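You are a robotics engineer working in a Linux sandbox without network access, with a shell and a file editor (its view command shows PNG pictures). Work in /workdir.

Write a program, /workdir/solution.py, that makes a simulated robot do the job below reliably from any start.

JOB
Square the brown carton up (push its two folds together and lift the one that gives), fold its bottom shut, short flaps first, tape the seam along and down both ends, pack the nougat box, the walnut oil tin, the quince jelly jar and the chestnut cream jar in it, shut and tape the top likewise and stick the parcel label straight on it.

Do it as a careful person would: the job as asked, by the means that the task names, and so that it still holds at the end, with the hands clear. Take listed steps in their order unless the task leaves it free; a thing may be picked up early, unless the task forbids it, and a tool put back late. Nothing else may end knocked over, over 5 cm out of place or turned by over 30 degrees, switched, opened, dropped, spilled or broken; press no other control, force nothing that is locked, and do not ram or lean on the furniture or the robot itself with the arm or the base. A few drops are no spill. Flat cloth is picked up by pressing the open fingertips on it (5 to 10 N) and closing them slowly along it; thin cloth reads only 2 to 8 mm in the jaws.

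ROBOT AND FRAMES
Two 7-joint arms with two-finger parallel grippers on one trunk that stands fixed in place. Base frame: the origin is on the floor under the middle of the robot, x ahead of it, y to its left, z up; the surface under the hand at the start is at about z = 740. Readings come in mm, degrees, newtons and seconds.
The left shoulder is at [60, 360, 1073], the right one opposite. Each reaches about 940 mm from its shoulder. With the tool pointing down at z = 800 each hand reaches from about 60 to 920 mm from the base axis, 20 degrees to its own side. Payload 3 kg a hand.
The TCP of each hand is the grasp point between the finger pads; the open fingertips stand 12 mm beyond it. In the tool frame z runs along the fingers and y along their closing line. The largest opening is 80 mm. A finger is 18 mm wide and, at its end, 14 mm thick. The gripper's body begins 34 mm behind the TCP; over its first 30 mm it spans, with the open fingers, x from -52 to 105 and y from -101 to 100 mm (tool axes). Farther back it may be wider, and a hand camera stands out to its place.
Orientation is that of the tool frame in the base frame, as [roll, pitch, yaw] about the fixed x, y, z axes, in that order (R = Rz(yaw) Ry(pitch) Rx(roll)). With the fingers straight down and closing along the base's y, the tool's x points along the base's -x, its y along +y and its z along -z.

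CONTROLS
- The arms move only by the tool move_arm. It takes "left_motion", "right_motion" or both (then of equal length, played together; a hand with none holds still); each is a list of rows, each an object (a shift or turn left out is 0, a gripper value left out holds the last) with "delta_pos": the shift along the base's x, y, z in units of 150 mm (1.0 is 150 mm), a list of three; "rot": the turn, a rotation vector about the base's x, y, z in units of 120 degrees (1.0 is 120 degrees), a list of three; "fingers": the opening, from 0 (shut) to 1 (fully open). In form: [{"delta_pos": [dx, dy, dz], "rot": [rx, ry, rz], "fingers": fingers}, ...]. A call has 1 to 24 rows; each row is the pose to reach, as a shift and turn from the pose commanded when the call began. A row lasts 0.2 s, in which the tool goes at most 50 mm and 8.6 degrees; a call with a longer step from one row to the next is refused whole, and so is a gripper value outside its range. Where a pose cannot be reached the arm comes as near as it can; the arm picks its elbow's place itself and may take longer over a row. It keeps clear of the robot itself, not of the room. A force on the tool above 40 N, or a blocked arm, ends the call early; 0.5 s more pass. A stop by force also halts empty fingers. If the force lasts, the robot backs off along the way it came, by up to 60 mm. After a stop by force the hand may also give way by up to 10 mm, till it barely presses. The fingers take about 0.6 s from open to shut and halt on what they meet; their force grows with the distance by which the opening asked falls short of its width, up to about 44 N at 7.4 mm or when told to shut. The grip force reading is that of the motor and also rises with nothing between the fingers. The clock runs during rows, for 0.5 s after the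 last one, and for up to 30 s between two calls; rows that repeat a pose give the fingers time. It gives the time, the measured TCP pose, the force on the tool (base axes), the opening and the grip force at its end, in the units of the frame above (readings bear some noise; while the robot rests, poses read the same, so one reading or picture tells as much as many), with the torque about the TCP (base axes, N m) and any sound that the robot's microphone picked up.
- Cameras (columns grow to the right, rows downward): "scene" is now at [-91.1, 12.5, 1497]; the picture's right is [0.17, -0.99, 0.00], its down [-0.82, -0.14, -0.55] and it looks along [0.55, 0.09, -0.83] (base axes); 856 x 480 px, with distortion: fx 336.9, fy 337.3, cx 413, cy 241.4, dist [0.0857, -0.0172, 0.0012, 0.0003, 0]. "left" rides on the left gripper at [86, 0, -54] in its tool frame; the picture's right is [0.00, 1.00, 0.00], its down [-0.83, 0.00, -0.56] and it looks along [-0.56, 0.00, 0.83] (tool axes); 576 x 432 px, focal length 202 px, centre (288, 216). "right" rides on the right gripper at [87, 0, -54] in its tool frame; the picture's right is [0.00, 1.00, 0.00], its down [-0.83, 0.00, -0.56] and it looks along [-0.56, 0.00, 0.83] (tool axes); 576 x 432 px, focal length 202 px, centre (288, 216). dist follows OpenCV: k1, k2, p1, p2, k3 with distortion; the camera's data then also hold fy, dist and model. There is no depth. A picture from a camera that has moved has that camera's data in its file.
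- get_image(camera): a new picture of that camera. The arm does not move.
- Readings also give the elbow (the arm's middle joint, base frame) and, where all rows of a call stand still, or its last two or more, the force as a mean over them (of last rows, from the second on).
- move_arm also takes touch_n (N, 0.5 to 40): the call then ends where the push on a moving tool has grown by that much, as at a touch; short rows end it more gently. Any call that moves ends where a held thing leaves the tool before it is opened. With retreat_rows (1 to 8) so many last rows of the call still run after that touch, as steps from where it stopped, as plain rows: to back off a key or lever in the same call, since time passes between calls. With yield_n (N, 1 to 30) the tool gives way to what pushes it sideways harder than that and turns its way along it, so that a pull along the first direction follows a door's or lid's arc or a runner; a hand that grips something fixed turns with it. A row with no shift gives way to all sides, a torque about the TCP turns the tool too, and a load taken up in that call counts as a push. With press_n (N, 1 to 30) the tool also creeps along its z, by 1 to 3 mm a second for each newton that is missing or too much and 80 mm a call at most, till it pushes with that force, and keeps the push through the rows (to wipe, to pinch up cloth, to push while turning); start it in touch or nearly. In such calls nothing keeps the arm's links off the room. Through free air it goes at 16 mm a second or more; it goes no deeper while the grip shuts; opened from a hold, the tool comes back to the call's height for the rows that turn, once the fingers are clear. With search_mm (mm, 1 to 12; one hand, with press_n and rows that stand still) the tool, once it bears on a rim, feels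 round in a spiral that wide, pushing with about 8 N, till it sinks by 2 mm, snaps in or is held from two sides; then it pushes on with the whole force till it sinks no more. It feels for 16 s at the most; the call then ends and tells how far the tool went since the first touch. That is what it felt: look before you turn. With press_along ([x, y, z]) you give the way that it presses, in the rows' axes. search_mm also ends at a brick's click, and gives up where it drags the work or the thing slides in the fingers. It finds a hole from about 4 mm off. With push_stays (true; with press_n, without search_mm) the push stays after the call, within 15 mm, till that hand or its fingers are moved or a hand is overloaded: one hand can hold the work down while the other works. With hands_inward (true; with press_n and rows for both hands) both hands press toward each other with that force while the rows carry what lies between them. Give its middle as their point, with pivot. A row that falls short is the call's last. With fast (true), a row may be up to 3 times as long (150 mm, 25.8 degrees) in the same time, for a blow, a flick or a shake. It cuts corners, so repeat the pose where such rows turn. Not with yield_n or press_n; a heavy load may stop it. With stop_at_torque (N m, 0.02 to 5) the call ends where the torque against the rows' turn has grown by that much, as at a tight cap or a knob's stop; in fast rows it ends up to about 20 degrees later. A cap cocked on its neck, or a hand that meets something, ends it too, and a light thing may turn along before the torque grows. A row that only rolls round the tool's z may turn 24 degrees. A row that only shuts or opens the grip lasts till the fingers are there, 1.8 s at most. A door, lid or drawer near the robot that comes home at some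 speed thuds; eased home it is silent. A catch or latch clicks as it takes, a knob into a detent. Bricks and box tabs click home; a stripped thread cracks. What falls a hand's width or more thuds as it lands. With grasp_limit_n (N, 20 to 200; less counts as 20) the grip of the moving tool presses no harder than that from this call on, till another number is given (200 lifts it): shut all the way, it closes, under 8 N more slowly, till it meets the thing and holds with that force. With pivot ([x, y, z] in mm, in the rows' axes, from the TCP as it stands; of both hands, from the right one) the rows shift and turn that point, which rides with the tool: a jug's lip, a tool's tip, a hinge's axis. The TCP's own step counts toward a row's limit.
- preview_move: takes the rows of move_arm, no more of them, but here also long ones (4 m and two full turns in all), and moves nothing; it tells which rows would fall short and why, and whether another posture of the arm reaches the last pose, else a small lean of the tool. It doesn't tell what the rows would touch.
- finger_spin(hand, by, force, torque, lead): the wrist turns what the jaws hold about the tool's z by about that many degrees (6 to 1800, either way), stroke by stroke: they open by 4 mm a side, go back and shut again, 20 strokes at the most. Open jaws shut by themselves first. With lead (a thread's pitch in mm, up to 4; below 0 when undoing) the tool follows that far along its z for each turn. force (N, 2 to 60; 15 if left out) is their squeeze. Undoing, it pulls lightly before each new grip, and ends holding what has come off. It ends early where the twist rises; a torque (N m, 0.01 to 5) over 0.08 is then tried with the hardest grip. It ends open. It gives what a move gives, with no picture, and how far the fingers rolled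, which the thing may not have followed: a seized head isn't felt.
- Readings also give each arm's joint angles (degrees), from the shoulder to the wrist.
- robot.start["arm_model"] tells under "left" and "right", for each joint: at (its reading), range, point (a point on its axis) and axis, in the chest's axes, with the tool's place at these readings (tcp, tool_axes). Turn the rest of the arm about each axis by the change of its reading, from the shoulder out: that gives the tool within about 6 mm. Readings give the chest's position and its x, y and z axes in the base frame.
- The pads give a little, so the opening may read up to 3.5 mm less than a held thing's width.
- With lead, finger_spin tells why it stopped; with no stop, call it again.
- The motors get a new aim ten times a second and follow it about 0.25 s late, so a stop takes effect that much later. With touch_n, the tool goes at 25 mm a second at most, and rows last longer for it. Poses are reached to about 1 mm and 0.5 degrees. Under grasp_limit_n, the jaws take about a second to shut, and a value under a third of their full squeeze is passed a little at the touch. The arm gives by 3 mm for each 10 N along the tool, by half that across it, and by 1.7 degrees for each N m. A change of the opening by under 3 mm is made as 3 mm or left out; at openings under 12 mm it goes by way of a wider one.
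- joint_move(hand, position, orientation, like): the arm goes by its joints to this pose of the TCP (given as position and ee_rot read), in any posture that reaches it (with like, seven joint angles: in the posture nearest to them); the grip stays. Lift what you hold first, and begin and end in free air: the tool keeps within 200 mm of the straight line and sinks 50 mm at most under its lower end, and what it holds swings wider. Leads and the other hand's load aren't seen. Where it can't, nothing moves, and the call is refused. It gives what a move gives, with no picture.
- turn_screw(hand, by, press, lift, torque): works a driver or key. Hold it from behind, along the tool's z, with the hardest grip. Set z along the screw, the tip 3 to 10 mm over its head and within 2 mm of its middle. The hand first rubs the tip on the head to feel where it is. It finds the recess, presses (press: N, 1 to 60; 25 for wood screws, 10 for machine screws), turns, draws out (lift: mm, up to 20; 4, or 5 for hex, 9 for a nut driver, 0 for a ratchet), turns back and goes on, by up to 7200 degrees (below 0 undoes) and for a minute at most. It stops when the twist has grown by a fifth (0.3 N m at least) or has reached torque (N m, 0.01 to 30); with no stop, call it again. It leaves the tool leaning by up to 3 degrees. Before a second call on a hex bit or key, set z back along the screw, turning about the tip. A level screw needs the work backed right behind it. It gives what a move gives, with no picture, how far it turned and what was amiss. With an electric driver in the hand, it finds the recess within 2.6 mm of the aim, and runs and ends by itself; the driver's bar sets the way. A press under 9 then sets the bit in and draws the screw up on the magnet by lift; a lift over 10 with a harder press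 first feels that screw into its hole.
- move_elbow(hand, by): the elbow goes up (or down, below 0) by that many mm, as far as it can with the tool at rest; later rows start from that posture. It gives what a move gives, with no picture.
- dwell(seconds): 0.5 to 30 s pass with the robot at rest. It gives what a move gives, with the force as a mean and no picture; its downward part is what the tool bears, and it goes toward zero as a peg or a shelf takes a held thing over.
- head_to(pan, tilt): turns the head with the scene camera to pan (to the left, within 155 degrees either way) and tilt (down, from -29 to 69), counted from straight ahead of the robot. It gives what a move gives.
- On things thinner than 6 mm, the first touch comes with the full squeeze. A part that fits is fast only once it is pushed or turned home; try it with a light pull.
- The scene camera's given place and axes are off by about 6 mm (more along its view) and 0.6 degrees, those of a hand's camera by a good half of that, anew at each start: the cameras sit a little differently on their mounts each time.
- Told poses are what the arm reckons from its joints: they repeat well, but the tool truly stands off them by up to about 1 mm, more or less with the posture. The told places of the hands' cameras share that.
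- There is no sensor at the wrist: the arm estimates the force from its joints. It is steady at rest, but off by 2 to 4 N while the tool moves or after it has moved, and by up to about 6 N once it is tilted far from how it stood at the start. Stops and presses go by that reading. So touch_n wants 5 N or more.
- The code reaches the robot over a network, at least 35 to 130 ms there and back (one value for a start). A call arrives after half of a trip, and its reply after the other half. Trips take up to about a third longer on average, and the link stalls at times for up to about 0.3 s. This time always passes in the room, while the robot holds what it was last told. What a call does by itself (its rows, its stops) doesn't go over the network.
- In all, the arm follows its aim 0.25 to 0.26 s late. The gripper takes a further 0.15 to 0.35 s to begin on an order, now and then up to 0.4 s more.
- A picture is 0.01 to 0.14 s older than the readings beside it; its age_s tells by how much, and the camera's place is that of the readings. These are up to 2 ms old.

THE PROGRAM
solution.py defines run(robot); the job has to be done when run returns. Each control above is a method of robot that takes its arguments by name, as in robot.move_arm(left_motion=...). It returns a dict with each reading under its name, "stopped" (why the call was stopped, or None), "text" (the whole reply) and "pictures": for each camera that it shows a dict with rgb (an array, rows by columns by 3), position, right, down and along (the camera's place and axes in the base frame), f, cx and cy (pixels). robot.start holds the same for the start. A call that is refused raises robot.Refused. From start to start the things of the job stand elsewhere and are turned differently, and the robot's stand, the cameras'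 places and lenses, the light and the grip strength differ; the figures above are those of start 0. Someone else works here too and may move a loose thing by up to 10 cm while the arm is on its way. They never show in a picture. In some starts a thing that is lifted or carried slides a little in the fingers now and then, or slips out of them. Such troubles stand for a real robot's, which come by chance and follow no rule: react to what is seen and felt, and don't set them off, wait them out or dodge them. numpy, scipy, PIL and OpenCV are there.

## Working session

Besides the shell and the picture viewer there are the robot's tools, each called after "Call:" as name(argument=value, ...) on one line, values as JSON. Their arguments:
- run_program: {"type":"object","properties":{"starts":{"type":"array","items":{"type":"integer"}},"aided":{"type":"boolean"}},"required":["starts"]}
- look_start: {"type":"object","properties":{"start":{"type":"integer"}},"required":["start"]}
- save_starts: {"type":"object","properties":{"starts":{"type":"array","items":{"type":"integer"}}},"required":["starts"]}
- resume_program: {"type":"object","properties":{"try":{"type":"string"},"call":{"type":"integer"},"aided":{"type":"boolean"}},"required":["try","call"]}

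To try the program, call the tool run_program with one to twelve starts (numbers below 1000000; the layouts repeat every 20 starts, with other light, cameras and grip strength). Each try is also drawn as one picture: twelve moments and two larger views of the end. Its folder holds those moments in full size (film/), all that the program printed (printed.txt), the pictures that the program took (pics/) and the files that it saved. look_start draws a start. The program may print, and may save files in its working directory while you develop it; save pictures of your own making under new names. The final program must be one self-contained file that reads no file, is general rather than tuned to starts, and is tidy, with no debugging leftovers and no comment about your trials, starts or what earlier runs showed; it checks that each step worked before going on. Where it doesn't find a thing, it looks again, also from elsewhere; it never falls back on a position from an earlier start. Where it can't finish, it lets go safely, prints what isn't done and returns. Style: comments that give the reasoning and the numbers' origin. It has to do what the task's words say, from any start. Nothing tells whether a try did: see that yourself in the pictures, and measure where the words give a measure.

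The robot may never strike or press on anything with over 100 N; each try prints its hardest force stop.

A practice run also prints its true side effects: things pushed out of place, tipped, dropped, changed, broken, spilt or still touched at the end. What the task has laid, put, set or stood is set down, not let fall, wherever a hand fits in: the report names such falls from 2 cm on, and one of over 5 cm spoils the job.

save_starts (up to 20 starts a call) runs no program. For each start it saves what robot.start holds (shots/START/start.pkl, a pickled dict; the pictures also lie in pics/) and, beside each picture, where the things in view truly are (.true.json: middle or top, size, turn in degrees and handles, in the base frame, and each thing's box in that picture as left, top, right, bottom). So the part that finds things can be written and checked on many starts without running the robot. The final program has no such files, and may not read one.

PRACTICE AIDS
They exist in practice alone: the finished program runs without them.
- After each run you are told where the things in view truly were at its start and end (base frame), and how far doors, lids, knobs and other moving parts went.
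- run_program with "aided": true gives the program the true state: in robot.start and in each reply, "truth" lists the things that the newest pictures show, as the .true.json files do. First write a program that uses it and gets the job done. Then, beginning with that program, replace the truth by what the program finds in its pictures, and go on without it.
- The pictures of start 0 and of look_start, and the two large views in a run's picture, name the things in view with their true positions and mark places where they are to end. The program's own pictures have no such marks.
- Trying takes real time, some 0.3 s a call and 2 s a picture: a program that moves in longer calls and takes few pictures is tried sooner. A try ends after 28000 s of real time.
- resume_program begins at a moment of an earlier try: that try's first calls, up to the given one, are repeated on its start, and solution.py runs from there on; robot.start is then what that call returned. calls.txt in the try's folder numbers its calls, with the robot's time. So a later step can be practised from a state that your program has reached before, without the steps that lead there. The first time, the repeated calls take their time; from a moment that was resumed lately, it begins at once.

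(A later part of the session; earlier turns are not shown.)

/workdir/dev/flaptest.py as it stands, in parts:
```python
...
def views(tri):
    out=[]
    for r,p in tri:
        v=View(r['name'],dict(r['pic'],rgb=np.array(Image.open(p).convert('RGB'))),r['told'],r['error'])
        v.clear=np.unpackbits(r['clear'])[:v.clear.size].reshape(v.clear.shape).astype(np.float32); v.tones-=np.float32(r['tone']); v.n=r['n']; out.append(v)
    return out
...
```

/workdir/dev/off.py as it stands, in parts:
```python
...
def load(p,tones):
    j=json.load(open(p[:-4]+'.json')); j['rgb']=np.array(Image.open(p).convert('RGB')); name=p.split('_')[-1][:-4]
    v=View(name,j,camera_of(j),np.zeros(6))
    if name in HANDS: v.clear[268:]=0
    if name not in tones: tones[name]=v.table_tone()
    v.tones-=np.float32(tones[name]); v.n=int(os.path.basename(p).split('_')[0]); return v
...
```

```bash
cd /workdir && for s in 5 13; do echo "== $s"; n=$(grep -n "ACT bend the flaps" runs/114_start$s/log.txt | head -1 | cut -d: -f1); tail -n +$n runs/114_start$s/log.txt | grep -v -E "check (leaflet|label|tape|walnut|quince|chestnut)|spot (walnut|quince|chestnut)|best|plan " | cut -c1-160 | sed -n 20,50p; done; ls runs/114_start5/pics | sed -n '100,150p' | tr '\n' ' '; cat dev/zoom.py; cat dev/V.py
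```

```text
== 5
  spot nougat box [444.  -98.3  -2.2] 0.64 0.72 ERR [ 0.  -0.3] -0.2
  spot nougat box [443.4 -97.7  -2.5] 0.69 0.79 ERR [-0.6  0.3] -0.5
  took nougat box 43.4 14.8 [-0. -2. -0.]
  carried nougat box [-0. -1. -0.] [745.0, 779.0]
  carton [ 463.1 -355.1  -90.3   90.1  -45.8    3.9  -45.9   10.7] 0.81 0.84 ERR [ 0.9 -0.3] -0.3 0.3 [-0.7  2.1 -0.5  0.5]
  check nougat box [ 312.8 -488.9   88.9] 0.19 0.15 ERR [-122.2 -130.9] 88.9
     #686 (89.8, [385.0, -354.0, 792.0], 90.0, 90) f90 r90 b90 l90 / f-45 r10 b-45 l2 L [-2. -0.  1.] R [-0. -0.  1.]
    inside nougat box scene 0
    inside nougat box left 0
    inside nougat box right 0
  check nougat box [ 833.  -174.2  167.8] 0.55 0.64 ERR [398.  183.8] -12.2 0
ACT pack the nougat box <lambda> #686
  spot nougat box [ 833.  -174.2  167.8] 0.55 0.64 ERR [398.  183.8] -12.2 0
  aside nougat box
TROUBLE pack the nougat box the nougat box is hemmed in
  carton [ 463.  -355.   -90.3   89.8  -45.5    3.3  -45.7   11. ] 0.81 0.85 ERR [ 0.7 -0.2] -0.3 -0.0 [-0.4  1.5 -0.3  0.8]
  check nougat box [ 850.9 -178.7  169.7] 0.6 0.47 ERR [415.9 179.3] -10.3 0
     #696 (89.8, [385.0, -354.0, 792.0], 90.0, 90) f90 r90 b90 l90 / f-45 r10 b-45 l2 L [-1.  2. -1.] R [-0. -0.  1.]
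ACT pack the nougat box <lambda> #696
  spot nougat box [ 835.  -176.5  170.3] 0.58 0.5 ERR [400.  181.5] -9.7 0
  aside nougat box
TROUBLE pack the nougat box the nougat box is hemmed in
  carton [ 463.  -354.9  -90.3   89.8  -45.8    3.4  -45.7   10.9] 0.81 0.85 ERR [ 0.8 -0.1] -0.3 -0.0 [-0.7  1.6 -0.3  0.7]
  check nougat box [ 851.  -178.5  170.1] 0.57 0.44 ERR [416.  179.5] -9.9 0
     #706 (89.8, [385.0, -354.0, 792.0], 90.0, 90) f90 r90 b90 l90 / f-45 r10 b-45 l2 L [-1.  1. -1.] R [ 0. -1.  1.]
ACT pack the nougat box <lambda> #706
  spot nougat box [ 835.1 -176.3  170.1] 0.55 0.53 ERR [400.1 181.7] -9.9 0
  aside nougat box
TROUBLE pack the nougat box the nougat box is hemmed in
  carton [ 463.1 -354.7  -90.3   89.8  -45.8    3.3  -45.7   11. ] 0.81 0.86 ERR [0.8 0. ] -0.3 0.0 [-0.7  1.5 -0.3  0.8]
  check nougat box [ 851.1 -178.4  170. ] 0.52 0.44 ERR [416.1 179.6] -10.0 0
== 13
  spot nougat box [498.6  56.7  92.1] 0.41 0.44 ERR [-2.4 -1.3] 0.1
  spot nougat box [500.1  59.6  91.6] 0.41 0.58 ERR [-0.9  1.6] -0.4
  took nougat box 43.7 14.5 [-0.  1.  1.]
TROUBLE pack the nougat box LET GO nougat box [-157.8  -55.5]
  carton [ 511.7 -187.9  -91.7   90.3  -46.8    1.4  -44.8  -11.2] 0.83 0.88 ERR [0.7 0.9] 0.3 0.5 [-0.9  0.6  2.6 -1.2]
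  check nougat box [355.8 -95.3  84. ] 0.05 0.0 ERR [-185.2   51.7] -50.0 0
     #712 (89.8, [434.0, -187.0, 792.0], 88.0, 90) f90 r90 b90 l90 / f-46 r-10 b-47 l1 L [-2.  2.  1.] R [0. 2. 2.]
    inside nougat box scene 0
    inside nougat box left 0
    inside nougat box right 0
ACT pack the nougat box <lambda> #712
  spot nougat box [ 976.5 -355.   166.2] 0.45 0.5 ERR [ 435.5 -208. ] 32.2 0
  aside nougat box
TROUBLE pack the nougat box the nougat box is hemmed in
  carton [ 511.8 -187.9  -91.7   90.2  -46.6    1.3  -44.9  -11.6] 0.88 0.88 ERR [0.8 0.9] 0.3 0.4 [-0.7  0.5  2.5 -1.6]
  check nougat box [ 968.7 -352.5  163.2] 0.29 0.25 ERR [ 427.7 -205.5] 29.2 0
     #722 (89.8, [434.0, -187.0, 792.0], 88.0, 90) f90 r90 b90 l90 / f-46 r-10 b-47 l1 L [1. 1. 1.] R [2. 3. 1.]
ACT pack the nougat box <lambda> #722
  spot nougat box [ 976.8 -354.9  166.1] 0.45 0.5 ERR [ 435.8 -207.9] 32.1 0
  aside nougat box
TROUBLE pack the nougat box the nougat box is hemmed in
  carton [ 511.8 -187.9  -91.7   90.3  -46.9    1.4  -44.9  -11.5] 0.88 0.88 ERR [0.8 0.9] 0.3 0.5 [-1.   0.6  2.5 -1.5]
  check nougat box [ 960.9 -350.5  163.3] 0.29 0.25 ERR [ 419.9 -203.5] 29.3 0
     #732 (89.8, [434.0, -187.0, 792.0], 88.0, 90) f90 r90 b90 l90 / f-46 r-10 b-47 l1 L [-2.  1. -0.] R [1. 3. 0.]
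ACT pack the nougat box <lambda> #732
  spot nougat box [ 976.6 -354.9  166.2] 0.45 0.5 ERR [ 435.6 -207.9] 32.2 0
  aside nougat box
TROUBLE pack the nougat box the nougat box is hemmed in
  carton [ 511.7 -187.7  -91.8   90.4  -47.1    1.1  -44.7  -11.3] 0.88 0.87 ERR [0.7 1.1] 0.2 0.6 [-1.2  0.3  2.7 -1.3]
  check nougat box [ 960.8 -350.3  162.9] 0.29 0.25 ERR [ 419.8 -203.3] 28.9 0
     #742 (89.8, [434.0, -187.0, 792.0], 88.0, 90) f90 r90 b90 l90 / f-46 r-10 b-47 l1 L [2. 2. 1.] R [-0.  2.  1.]
322_left.png 324_right.json 324_right.png 344_scene.json 344_scene.png 346_left.json 346_left.png 348_right.json 348_right.png 358_right.json 358_right.png 363_right.json 363_right.png 367_right.json 367_right.png 381_right.json 381_right.png 396_right.json 396_right.png 411_right.json 411_right.png 416_scene.json 416_scene.png 418_left.json 418_left.png 420_right.json 420_right.png 424_scene.json 424_scene.png 426_left.json 426_left.png 428_right.json 428_right.png 444_scene.json 444_scene.png 446_left.json 446_left.png 448_right.json 448_right.png 464_scene.json 464_scene.png 466_left.json 466_left.png 468_right.json 468_right.png 484_scene.json 484_scene.png 486_left.json 486_left.png 488_right.json 488_right.png import sys,glob,json,cv2,numpy as np
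# zoom.py RUN x,y,z half size cols pics...
run=sys.argv[1]; c=np.array(eval(sys.argv[2]),float); half,size,cols=map(int,sys.argv[3:6]); ims=[]
for n in sys.argv[6:]:
    p=glob.glob('/workdir/runs/%s/pics/%03d_*.png'%(run,int(n)))[0]
    j=json.load(open(p[:-4]+'.json')); im=cv2.imread(p)
    d=c-np.array(j['position']); z=d@np.array(j['along'])
    f=j.get('f',j.get('fx')); u=j['cx']+f*(d@np.array(j['right']))/z; v=j['cy']+f*(d@np.array(j['down']))/z; h=f*half/z
    im=cv2.warpAffine(im,np.array([[size/2/h,0,size/2-u*size/2/h],[0,size/2/h,size/2-v*size/2/h]]),(size,size),flags=cv2.INTER_CUBIC)
    im=np.clip(im*1.3,0,255).astype(np.uint8); cv2.putText(im,p.split('/')[-1],(2,14),0,.5,(0,255,255)); ims.append(im)
while len(ims)%cols and len(ims)>cols: ims.append(ims[0]*0)
cv2.imwrite('/workdir/v/a.png',np.vstack([np.hstack(ims[i:i+cols]) for i in range(0,len(ims),cols)]))
"""load the views of a run: views(run) -> list of (record, View)"""
import os,sys,glob,pickle
os.makedirs('/tmp/w',exist_ok=True); os.chdir('/tmp/w')
exec(open('/workdir/solution.py').read().split('\nRESUME=b')[0])
from PIL import Image
note=lambda *a:print(*a)
_vi=View.__init__
def _v2(v,name,pic,*a):
    _vi(v,name,pic,*a); v.rgb=np.clip(np.exp(np.dstack([v.tones[...,0]+v.tones[...,2],v.tones[...,2],v.tones[...,1]+v.tones[...,2]]))-4,0,255)
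View.__init__=_v2
def load(run,lo=0,hi=1e9):
    d=sorted(glob.glob('/workdir/runs/%s*'%run))[0]; out=[]; f=open(d+'/views.pkl','rb'); pics=sorted(glob.glob(d+'/pics/*.png'),key=lambda p:int(os.path.basename(p).split('_')[0]))
    recs=[]
    while True:
        try: recs.append(pickle.load(f))
        except EOFError: break
    for r,p in zip(recs[::-1],pics[::-1]):
        if not lo<=r['n']<=hi: continue
        assert r['name'] in p,(r['n'],p)
        v=View(r['name'],dict(r['pic'],rgb=np.array(Image.open(p).convert('RGB'))),r['told'],r['error'])
        v.clear=np.unpackbits(r['clear'])[:v.clear.size].reshape(v.clear.shape).astype(np.float32); v.tones-=np.float32(r['tone']); v.n=r['n']; v.truth=pickle.loads(r['truth']); v.file=p
        out.append(v)
    return out[::-1]
def crop(v,p,r=40,k=4,colour=None,parts=None):
    c=v.project(np.array([p]))[0]; M=np.float32([[k,0,k*(r-c[0])],[0,k,k*(r-c[1])]])
    im=cv2.warpAffine(v.rgb,M,(2*r*k,2*r*k),flags=cv2.INTER_CUBIC).clip(0,255).astype(np.uint8)
    for part in parts or []:
        q=v.project(part)*k+M[:,2]; cv2.polylines(im,[cv2.convexHull(np.int32(q))],True,(0,255,255),1)
    cv2.putText(im,'%s %s'%(getattr(v,'n',''),v.name),(2,12),0,.4,(255,255,255))
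    if colour: im=np.vstack([im,np.repeat((cv2.warpAffine(v.mask(colour)*(.3+.7*v.clear),M,(2*r*k,2*r*k))*255).astype(np.uint8)[...,None],3,2)])
    return im
def sheet(ims,name='a',cols=6):
    ims=list(ims)
    while len(ims)%cols and len(ims)>cols: ims.append(ims[0]*0)
    Image.fromarray(np.vstack([np.hstack(ims[i:i+cols]) for i in range(0,len(ims),cols)])).save('/workdir/v/%s.png'%name)
import json
def start_views(n):
    s=pickle.load(open(f'/workdir/shots/{n}/start.pkl','rb')); T={}
    class R:
        start=s
        def dwell(r,**k): return s
        def get_image(r,camera): return s
    e=Eyes(Rig(R())); V=[_view(e,c) for c in CAMERAS]
    for f in glob.glob(f'/workdir/shots/{n}/pics/*.true.json'):
        t=json.load(open(f)); T.update({x['name']:x for x in (t['things'] if isinstance(t,dict) else t)})
    return e,V,T
```

```bash
cd /workdir && cat src/b_sight.py
```

```text
# ------------------------------------------------------------------------------------------------------- sight
# A thing is found by its outline: its shape is a list of convex parts (arrays of corners), its colour a box in
# (log red/green, log blue/green, log green), counted from the table's colour so that light and cast drop out.
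# The last number says how far from the box a colour still counts in part.

ANY = (-9, 9)
COLOURS = {
    'table': [((-0.08, 0.06), (-0.08, 0.1), (-0.45, 0.3), 0.2)],
    'card': [((0.25, 0.45), (-0.65, -0.3), ANY, 0.36), ((0.4, 0.62), (-1.4, -0.6), ANY, 0.36)],     # bare or taped
    'tape': [((0.4, 0.85), (-1.4, -0.55), ANY, 0.3)],
    'red': [((0.9, 2.5), (-0.6, 0.2), ANY, 0.7)],
    'red lid': [((0.9, 2.5), (-0.6, 0.2), (-1.1, 9), 0.7), ((0.3, 0.9), (-0.12, 0.2), (-0.3, 9), 0.2)],  # or glare
    'yellow': [((0.12, 0.32), (-1.1, -0.55), (-0.1, 9), 0.4)],
    'green': [((-0.9, -0.18), (-1.3, -0.35), ANY, 0.35)],
    'warm': [((0.1, 2.5), (-2, -0.15), ANY, 0.2)],          # a jar's jam, lid and label
    'paper': [((0.0, 0.2), (-0.25, 0.0), (0.4, 9), 0.35)],
    'dark': [((-0.15, 0.12), (-0.15, 0.25), (-9, -0.65), 0.4)],
}


def turned_away(pixels):
    """A part with four corners is a single face: it shows only from the side on which they run anticlockwise."""
    return len(pixels) == 4 and cv2.contourArea(np.float32(pixels), oriented=True) > 0


class View:
    """A picture, freed of distortion, with its camera."""

    def __init__(self, name, picture, told, error):
        self.name, self.told, self.error = name, told, error
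        self.focal, self.centre = vec(picture['f'], picture.get('fy', picture['f'])), vec(picture['cx'], picture['cy'])
        rgb = np.asarray(picture['rgb'], np.float32)
        if 'dist' in picture:
            lens = np.array([[self.focal[0], 0, self.centre[0]], [0, self.focal[1], self.centre[1]], [0, 0, 1]])
            rgb = cv2.undistort(rgb, lens, vec(*picture['dist']))
        self.clear = (rgb.max(2) > 0).astype(np.float32)
        logs = np.log(cv2.GaussianBlur(rgb, (0, 0), 0.7) + 4)
        self.tones = np.dstack([logs[..., 0] - logs[..., 1], logs[..., 2] - logs[..., 1], logs[..., 1]])
        self.masks = {}

    def camera(self, error=None):
        """The camera's place and axes, corrected by a shift (mm) and a turn (degrees) in its own axes."""
        error, (position, axes) = self.error if error is None else error, self.told
        return position + axes @ error[:3], axes @ Rotation.from_rotvec(error[3:], degrees=True).as_matrix()

    def project(self, points, error=None):
        position, axes = self.camera(error)
        seen = (points - position) @ axes
        return seen[..., :2] / np.maximum(seen[..., 2:], 10) * self.focal + self.centre - 0.5

    def covered(self, part):
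        """The pixels that a convex part covers, as far as it lies before the camera."""
        (position, axes), filled = self.camera(), np.zeros(self.clear.shape, np.uint8)
        part = part[(part - position) @ axes[:, 2] > 20]
        if len(part):
            cv2.fillConvexPoly(filled, cv2.convexHull(np.int32(np.round(self.project(part) * 8))), 1, shift=3)
        return filled

    def hide(self, parts):
        """Marks what lies behind these parts of the robot as unknown."""
        position, axes = self.camera()
        for part in parts:
            if ((part - position) @ axes[:, 2]).min() > 20:
                self.clear *= 1 - self.covered(part)

    def sample(self, image, pixels):
        return cv2.remap(image, pixels.astype(np.float32), None, cv2.INTER_LINEAR)

    def table_tone(self):
        """The table is the coolest colour in the stretch that it covers wherever it stands."""
        pixels = self.project(Plan(vec(700, -100, TABLE), (200, 550), 10).points)
        tones = self.sample(self.tones, pixels)[self.sample(self.clear, pixels) > 0.99]
        tones = tones[tones[:, 2] > np.median(tones[:, 2]) - 0.4]
        warmth = tones[:, 0] - tones[:, 1]
        return np.median(tones[warmth < np.percentile(warmth, 40)], 0)

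    def mask(self, colour):
        """How well each pixel fits a colour, from 0 to 1."""
        if colour not in self.masks:
            fits = []
            for *box, soft in COLOURS[colour]:
                low, high = np.float32(box).T
                off = np.linalg.norm(self.tones - np.clip(self.tones, low, high), axis=2)
                fits.append(np.clip(1 - off / soft, 0, 1))
            self.masks[colour] = np.max(fits, 0)
        return self.masks[colour]

    def edges(self, colour, pixels, parts, reach):
        """Where the picture has a colour's edge near the outline of projected parts.

        Gives the outline's points as mixes of the parts' corners, their outward normals, and how many pixels
        out the edge lies (nan where there is none).
        """
        firsts = np.cumsum([0] + [len(part) for part in parts])
        filled, mixes, normals = np.zeros(self.clear.shape, np.uint8), [], []
        for first, last in zip(firsts, firsts[1:]):
            if turned_away(pixels[first:last]):
                continue
            hull = first + cv2.convexHull(np.float32(pixels[first:last]), returnPoints=False)[:, 0]
            cv2.fillConvexPoly(filled, np.int32(np.round(pixels[hull] * 8)), 1, shift=3)
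            for a, b in zip(hull, np.roll(hull, -1)):
                side = pixels[b] - pixels[a]
                count = min(int(np.linalg.norm(side) / 3 + 0.7), 60)
                for share in (np.arange(count) + 0.5) / max(count, 1):
                    mixes.append(np.zeros(len(pixels)))
                    mixes[-1][[a, b]] = 1 - share, share
                    normals.append(unit([side[1], -side[0]]))
        mixes, normals = np.reshape(mixes, (-1, len(pixels))), np.reshape(normals, (-1, 2))
        steps = np.arange(-reach - 2, reach + 2.1, 0.5)
        lines = (mixes @ pixels)[:, None] + normals[:, None] * steps[:, None]
        if not len(lines):
            return mixes, normals, np.zeros(0)
        outer = self.sample(filled, lines)[:, (steps >= 1.5) & (steps <= 3)].max(1) == 0
        use = outer & (self.sample(self.clear, lines).min(1) > 0.99)
        profiles = self.sample(self.mask(colour), lines)[use]
        drop = profiles[:, :-8] - profiles[:, 8:]           # over 2 pixels to either side
        slope = np.maximum(profiles[:, 3:-5] - profiles[:, 5:-3], 0)
        best = np.argmax((drop + slope) * (1 - 0.4 * np.abs(steps[4:-4]) / reach), 1)
        weights = slope ** 2 * (np.abs(np.arange(drop.shape[1]) - best[:, None]) <= 4)
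        offsets = weights @ steps[4:-4] / (weights.sum(1) + 1e-9)
        return mixes[use], normals[use], np.where(drop[np.arange(len(best)), best] > 0.35, offsets, np.nan)

    def agreement(self, colour, parts):
        """How many more pixels of this colour than of others the parts cover."""
        filled = np.max([self.covered(part) for part in parts], 0)
        return np.clip((self.mask(colour)[filled * self.clear > 0.5] - 0.5) / 0.15, -1, 1).sum()

    def contrast(self, start, end):
        """How much of a line shows as a step in brightness, from 0 to 1; a step by a quarter counts in full."""
        pixels = self.project(np.linspace(start, end, 14)[1:-1])
        lines = pixels[:, None] + np.outer(range(-2, 3), unit(pixels[-1] - pixels[0])[::-1] * (1, -1))
        light = self.sample(self.tones[..., 2], lines)
        steps = np.abs(light[:, 2:] - light[:, :-2]).max(1) * (self.sample(self.clear, lines).min(1) > 0.99)
        return np.minimum(steps / 0.25, 1).mean()


class Plan:
    """A level grid round a point, on which pictures are laid out as seen from above."""

    def __init__(self, centre, reach, cell):
        xs, ys = (np.arange(-(r // cell), r // cell + 1) * cell for r in reach)
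        self.points = centre + np.stack(np.meshgrid(xs, ys, [0], indexing='ij'), -1)[:, :, 0]
        self.centre, self.cell = centre, cell

    def of(self, view, colour):
        """Where a camera sees that colour, and where it can tell at all."""
        pixels = view.project(self.points)
        clear = view.sample(view.clear, pixels)
        return view.sample(view.mask(colour), pixels) * clear, clear

    def shadow(self, view, parts):
        """The cells that parts cover as a camera sees them."""
        eye, cells = view.camera()[0], np.zeros(self.points.shape[:2], np.uint8)
        for part in parts:
            flat = eye + (part - eye) * ((self.centre[2] - eye[2]) / np.minimum(part[:, 2:] - eye[2], -20))
            corners = (flat - self.points[0, 0])[:, 1::-1] / self.cell
            if not turned_away(corners):
                cv2.fillConvexPoly(cells, cv2.convexHull(np.int32(np.round(corners * 8))), 1, shift=3)
        return cells


def put(parts, foot, yaw):
    """Parts given in a thing's own axes, with that thing standing at a place."""
    return [part @ turn(Z, yaw).T + level(foot) for part in parts]


def box(xs, ys, zs):
    return np.stack(np.meshgrid(xs, ys, zs, indexing='ij'), -1).reshape(-1, 3).astype(float)


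def drum(x, y, radius, zs):
    return np.array([vec(x, y, z) + radius * heading(a) for z in zs for a in range(0, 360, 15)])


def search(views, shape, around, reach, yaws, allowed=None):
    """The place and yaw near a point at which a shape ({colour: parts}) fits best, and how well (up to 1).

    The shape's outline is slid over the plan view: inside it the colour counts for, just outside against.
    """
    corners = np.vstack([part for parts in shape.values() for part in parts])
    size = np.linalg.norm(corners[:, :2], axis=1).max()
    cell, height = np.clip(size / 30, 2, 5), corners[:, 2].mean()
    span = cell * ((size + np.ptp(corners[:, 2]) + 25) // cell)
    reach = cell * (np.broadcast_to(reach, 2) // cell)
    small, large, spots = (Plan(level(around, TABLE + height), r, cell) for r in
                           ((span + 0.1,) * 2, reach + span + 0.1, reach + 0.1))
    plans = {(view, colour): large.of(view, colour) for view in views for colour in shape}
    veto = 0 if allowed is None else 9 * ~allowed(spots.points)
    best = (-np.inf, None, None)
    for yaw in yaws:
        score = seen = 0
        for (view, colour), (plan, clear) in plans.items():
            inside = small.shadow(view, put(shape[colour], around, yaw))
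            rim = cv2.dilate(inside, np.ones((9, 9), np.uint8)) - inside
            weights = np.float32(inside / max(inside.sum(), 1) - rim / max(rim.sum(), 1))
            score += cv2.matchTemplate(plan, weights, cv2.TM_CCORR)
            seen += cv2.matchTemplate(clear, np.abs(weights), cv2.TM_CCORR)
        score = score / np.maximum(seen / 2, len(shape)) - veto
        if score.max() > best[0]:
            best = score.max(), level(spots.points[np.unravel_index(score.argmax(), score.shape)]), yaw
    return best[1], best[2], best[0]


def adjust(views, shape_of, start, doubt, errors_of=None, reaches=(8, 5, 3, 3)):
    """Draws a shape's outline onto the edges in the pictures by adjusting the numbers that it depends on.

    doubt says how far each number may be off. Gives the numbers and the share of the outline that was found.
    """
    def pixels_of(numbers):
        shape = shape_of(numbers)
        return shape, {(view, colour): view.project(np.vstack(parts), errors_of and errors_of(numbers, view))
                       for view in views for colour, parts in shape.items()}

    start, doubt = vec(*start), vec(*doubt)
    numbers, found = start.copy(), 0
    for reach in reaches:
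        shape, pixels = pixels_of(numbers)
        nudged = [pixels_of(numbers + nudge)[1] for nudge in np.diag(doubt * 0.01)]
        slopes, offsets = [], []
        for key, corners in pixels.items():
            mixes, normals, offset = key[0].edges(key[1], corners, shape[key[1]], reach)
            slopes.append(np.array([((mixes @ (n[key] - corners)) * normals).sum(1) * 100 for n in nudged]).T)
            offsets.append(offset)
        slopes, offsets = np.vstack(slopes), np.concatenate(offsets)
        seen, change = ~np.isnan(offsets), np.zeros(len(start))
        slopes, offsets, drift = slopes[seen], offsets[seen], (numbers - start) / doubt
        for scale in reach * vec(1, 0.5, 0.3, 0.2, 0.2):    # stray edges count less and less
            weighted = slopes.T / (1 + ((offsets - slopes @ change) / scale) ** 2) ** 2
            change = np.linalg.solve(weighted @ slopes + np.eye(len(start)), weighted @ offsets - drift)
        numbers += change * doubt
        found = np.sum(np.abs(offsets - slopes @ change) < 1.2) / max(len(seen), 12)
    return numbers, found
```

```bash
cd /workdir && ls runs/114_start5/pics | grep -E "^(68[0-9])_.*png" | tr '\n' ' '; ls runs/114_start13/pics | grep -E "^(70[5-9]|71[0-2])_.*png"| tr '\n' ' '; python3 dev/zoom.py 114_start5 463,-355,830 200 400 3 682 684 686; cp v/a.png v/b.png; python3 dev/zoom.py 114_start13 511,-188,830 200 400 3 708 710 712; python3 -c "
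import cv2,numpy as np
cv2.imwrite('v/a.png',np.vstack([cv2.imread('v/b.png'),cv2.imread('v/a.png')]))"
```

```text
680_left.png 682_right.png 689_left.png 705_right.png 712_left.png Traceback (most recent call last):
  File "/workdir/dev/zoom.py", line 5, in <module>
    p=glob.glob('/workdir/runs/%s/pics/%03d_*.png'%(run,int(n)))[0]
      ~~~~~~~~~~~~~~~~~~~~~~~~~~~~~~~~~~~~~~~~~~~~~~~~~~~~~~~~~~^^^
IndexError: list index out of range
Traceback (most recent call last):
  File "/workdir/dev/zoom.py", line 5, in <module>
    p=glob.glob('/workdir/runs/%s/pics/%03d_*.png'%(run,int(n)))[0]
      ~~~~~~~~~~~~~~~~~~~~~~~~~~~~~~~~~~~~~~~~~~~~~~~~~~~~~~~~~~^^^
IndexError: list index out of range
```

View /workdir/v/a.png

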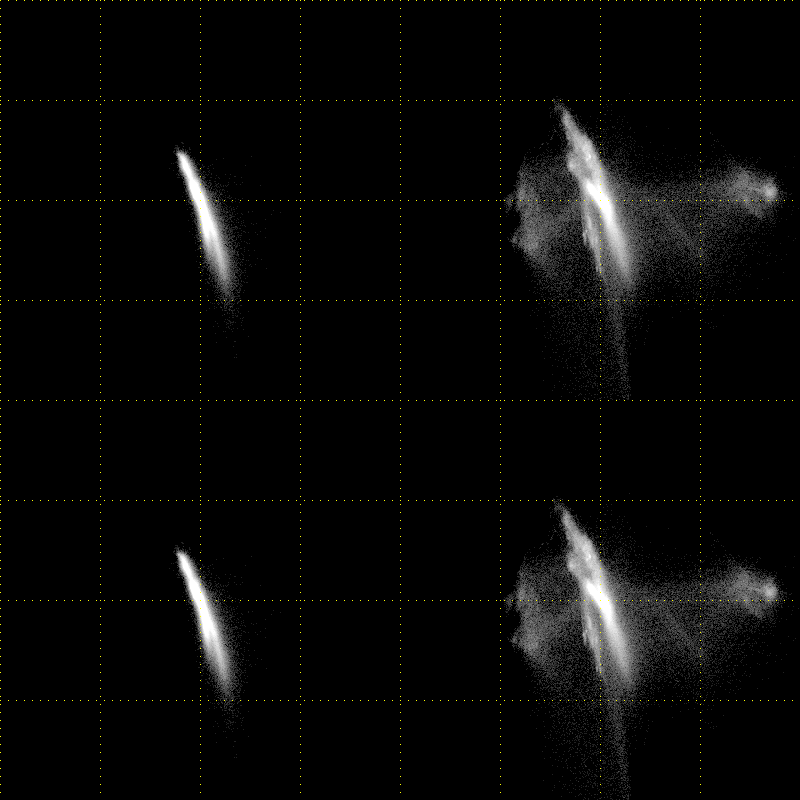

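```bash
cd /workdir && ls runs/114_start5/pics | grep png | sort -n | awk -F_ '$1>640 && $1<700' | tr '\n' ' '; echo; ls runs/114_start13/pics | grep png | sort -n| awk -F_ '$1>680 && $1<730' | tr '\n' ' '; python3 - <<'E'
import pickle
for s in (5,13):
    f=open(f'/workdir/runs/114_start{s}/views.pkl','rb'); r=[]
    while True:
        try: r.append(pickle.load(f))
        except EOFError: break
    print(s,[(x['n'],x['name']) for x in r if 670<x['n']<715])
E
```

```text
641_scene.png 643_left.png 645_right.png 678_scene.png 680_left.png 682_right.png 689_left.png 
701_scene.png 703_left.png 705_right.png 712_left.png 725_scene.png 727_left.png 729_right.png 5 [(682, 'scene'), (684, 'left'), (686, 'right'), (692, 'scene'), (694, 'left'), (696, 'right'), (702, 'scene'), (704, 'left'), (706, 'right'), (712, 'scene'), (714, 'left')]
13 [(681, 'scene'), (683, 'left'), (685, 'right'), (692, 'left'), (708, 'scene'), (710, 'left'), (712, 'right')]
```

```bash
cd /workdir && python3 dev/zoom.py 114_start5 463,-355,830 200 400 3 678 680 682; cp v/a.png v/b.png; python3 dev/zoom.py 114_start13 511,-188,830 200 400 3 701 703 705; python3 -c "
import cv2,numpy as np
cv2.imwrite('v/a.png',np.vstack([cv2.imread('v/b.png'),cv2.imread('v/a.png')]))"
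```

```text
(no output)
```

View /workdir/v/a.png

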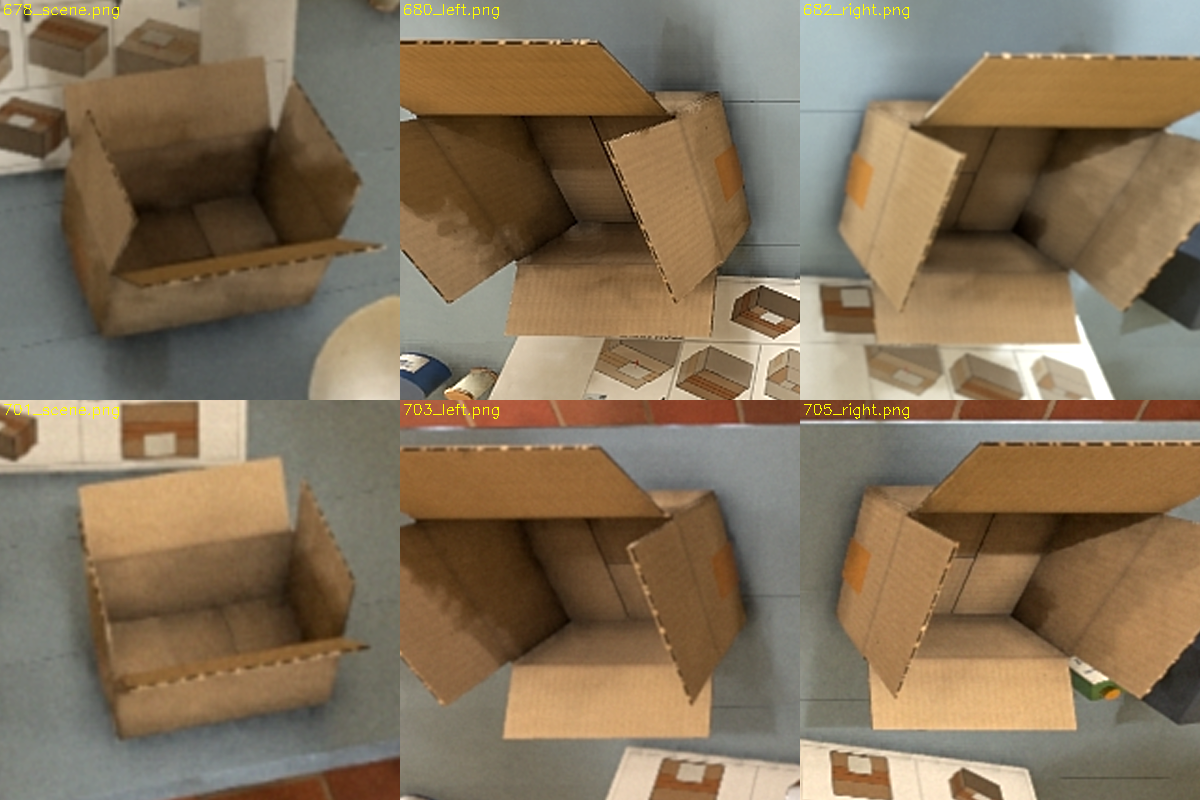

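```bash
cd /workdir && for s in 19; do echo "== $s"; n=$(grep -n "LEANED" runs/114_start$s/log.txt | head -1 | cut -d: -f1); tail -n +$((n-9)) runs/114_start$s/log.txt | grep -v -E "check (leaflet|label|tape|walnut|quince|chestnut|nougat)|spot (walnut|quince|chestnut)" | cut -c1-170 | head -50; done; echo == 1; n=$(grep -n "pull" runs/114_start1/log.txt | head -1 | cut -d: -f1); tail -n +$((n-12)) runs/114_start1/log.txt | grep -v -E "check (leaflet|label|tape|walnut|quince|chestnut|nougat)|spot (walnut|quince|chestnut)|plan " | cut -c1-170 | head -70; grep -E "check (leaflet|label|tape)" runs/114_start1/log.txt | tail -3
```

```text
== 19
  plan left (34, False, array([ 25.,  -1.,   5., 110.,   0.,  70.,  30.]))
  carton [ 611.1 -204.9  -89.1   90.3   -1.    29.9    2.1   -0.6] 0.79 0.88 ERR [1.1 1.6] -0.1 0.5 [-1.5  1.3  1.1 -0.6]
    LEANED right 65 #646 (89.8, [533.0, -208.0, 792.0], 91.0, 90) f90 r90 b90 l90 / f0 r-0 b1 l29 L [-1. -0.  1.] R [-0.  0. -0.]
PLAN {np.str_('chestnut cream jar'): array([-153.5,  -47.2]), np.str_('quince jelly jar'): None}
ACT bend the flaps bend #646
  plan left (34, False, array([-31., -31.,   0., 140.,   0.,  71., -31.]))
  plan right (34, True, array([-26., -25., -11., 135.,  -5.,  70., -34.]))
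  best 1 10
  plan right (34, False, array([  7.,  -0.,   1., 110.,   0.,  70.,   7.]))
  plan left (10, False, array([ 24.,  12.,   6.,  99.,   7.,  51., -65.]))
    bent #665 (89.8, [570.0, -206.0, 793.0], 75.0, 90) f90 r90 b90 l90 / f0 r66 b-20 l-3 L [-8. -1. 26.] R [-3. -6. 28.]
    bent #669 (89.8, [533.0, -210.0, 792.0], 92.0, 90) f90 r90 b90 l90 / f-81 r37 b-7 l-15 L [  0. -10.  20.] R [-0. -3. 20.]
  plan right (34, True, array([ -8., -10.,  -9., 121.,  -2.,  69., -15.]))
  plan left (34, True, array([ 26.,  -2.,   3., 112.,   0.,  70.,  29.]))
  carton [ 610.8 -204.5  -89.3   90.1  -43.2    1.7   -5.3   33.2] 0.64 0.77 ERR [1.3 1.5] -0.3 0.3 [-3.   1.2  1.3  1.5]
     #683 (89.8, [533.0, -207.0, 792.0], 91.0, 90) f90 r90 b90 l90 / f-40 r32 b-7 l0 L [ 0. -3.  3.] R [-1. -0.  0.]
ACT bend the flaps bend #683
  plan left (34, False, array([-31., -31.,   0., 140.,   0.,  71., -31.]))
  plan right (34, False, array([-32., -25.,  -5., 135.,  -2.,  69., -36.]))
  best 1 24
  plan right (34, True, array([  -7.,    3.,   -3.,  110.,   20.,   60., -111.]))
  plan left (24, False, array([ 45.,  25.,  -0.,  80., -16.,  62.,  51.]))
    bent #703 (89.8, [570.0, -203.0, 792.0], 107.0, 90) f90 r90 b90 l90 / f-40 r-1 b-25 l67 L [-2.  4. 28.] R [-8.  2. 29.]
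  plan left (34, True, array([ 31.,  -2.,  -2., 112.,  -0.,  70.,  29.]))
  plan right (34, True, array([-18., -10.,   1., 121.,   0.,  69., -17.]))
  carton [ 608.6 -204.   -89.6   90.4  -42.8   33.5   -8.1    0. ] 0.68 0.79 ERR [1.3 1.8] 0.4 0.6 [-2.9  1.5  1.1  0.5]
     #717 (89.8, [530.0, -206.0, 792.0], 90.0, 90) f90 r90 b90 l90 / f-40 r-0 b-9 l32 L [-1. -2. -1.] R [-0. -1.  0.]
ACT bend the flaps bend #717
  plan left (34, False, array([-31., -31.,   0., 140.,   0.,  71., -31.]))
  plan right (34, True, array([-35., -25.,  -3., 135.,  -1.,  69., -37.]))
  best 1 10
  plan right (32, False, array([  7.,  -1.,   2., 111.,   0.,  70.,   8.]))
  plan left (10, False, array([ 25.,  14.,   4.,  97.,   8.,  52., -66.]))
  #737 STOP stopped in row 3 (left hand): the force on the tool passed its limit at 43 N (the readings are from after the stop); the commanded pose is now the mea
TROUBLE bend the flaps stopped in row 3 (left hand): the force on the tool passed its limit at 43 N (the readings are from after the stop); the commanded pose is now the 
  plan left (34, False, array([-31., -31.,   0., 140.,   0.,  71., -31.]))
  plan right (34, True, array([-29., -25.,  -8., 135.,  -4.,  70., -35.]))
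  plan right (34, True, array([-20., -10.,   3., 122.,   1.,  69., -17.]))
  plan left (34, False, array([ 25.,  -2.,   4., 113.,   0.,  70.,  29.]))
  carton [ 606.9 -264.8  -90.2   90.3  -41.7   25.2   -8.8    0.6] 0.67 0.8 ERR [0.7 1.7] -0.2 0.5 [-1.9  1.3  0.4  0.8]
     #753 (89.8, [529.0, -266.0, 792.0], 90.0, 90) f90 r90 b90 l90 / f-40 r-0 b-9 l24 L [-0. -2.  0.] R [-2.  0. -1.]
ACT bend the flaps bend #753
  plan left (34, False, array([-31., -31.,   0., 140.,   0.,  71., -31.]))
  plan right (34, True, array([-27., -25., -10., 135.,  -4.,  70., -34.]))
  best 2 0
TROUBLE bend the flaps neither arm finds a way
  plan right (34, True, array([-23.,  -7.,  -0., 118.,  -0.,  69., -23.]))
  plan left (34, False, array([ 38.,   3.,  -4., 106.,   0.,  71.,  34.]))
  carton [ 607.1 -265.3  -90.2   90.3  -42.2   25.1   -8.8   -1.1] 0.78 0.8 ERR [0.8 1.2] -0.2 0.5 [-2.4  1.2  0.4 -0.9]
     #763 (89.8, [529.0, -266.0, 792.0], 90.0, 90) f90 r90 b90 l90 / f-40 r-0 b-9 l24 L [ 0. -1. -1.] R [-0. -0. -0.]
== 1
  check leaflet [ 662.1 -261.9 -105. ] 0.54 0.65 ERR [-0.9  0.1] -1.0
  check label feeder [471.1 133.1 -77.9] 0.65 0.99 ERR [-0.8 -1.3] 0.1
  check tape gun [ 347.4 -756.1 -168.2] 0.75 0.82 ERR [-0.6 -0.1] -0.2tail: invalid number of lines: ‘+-12’
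```

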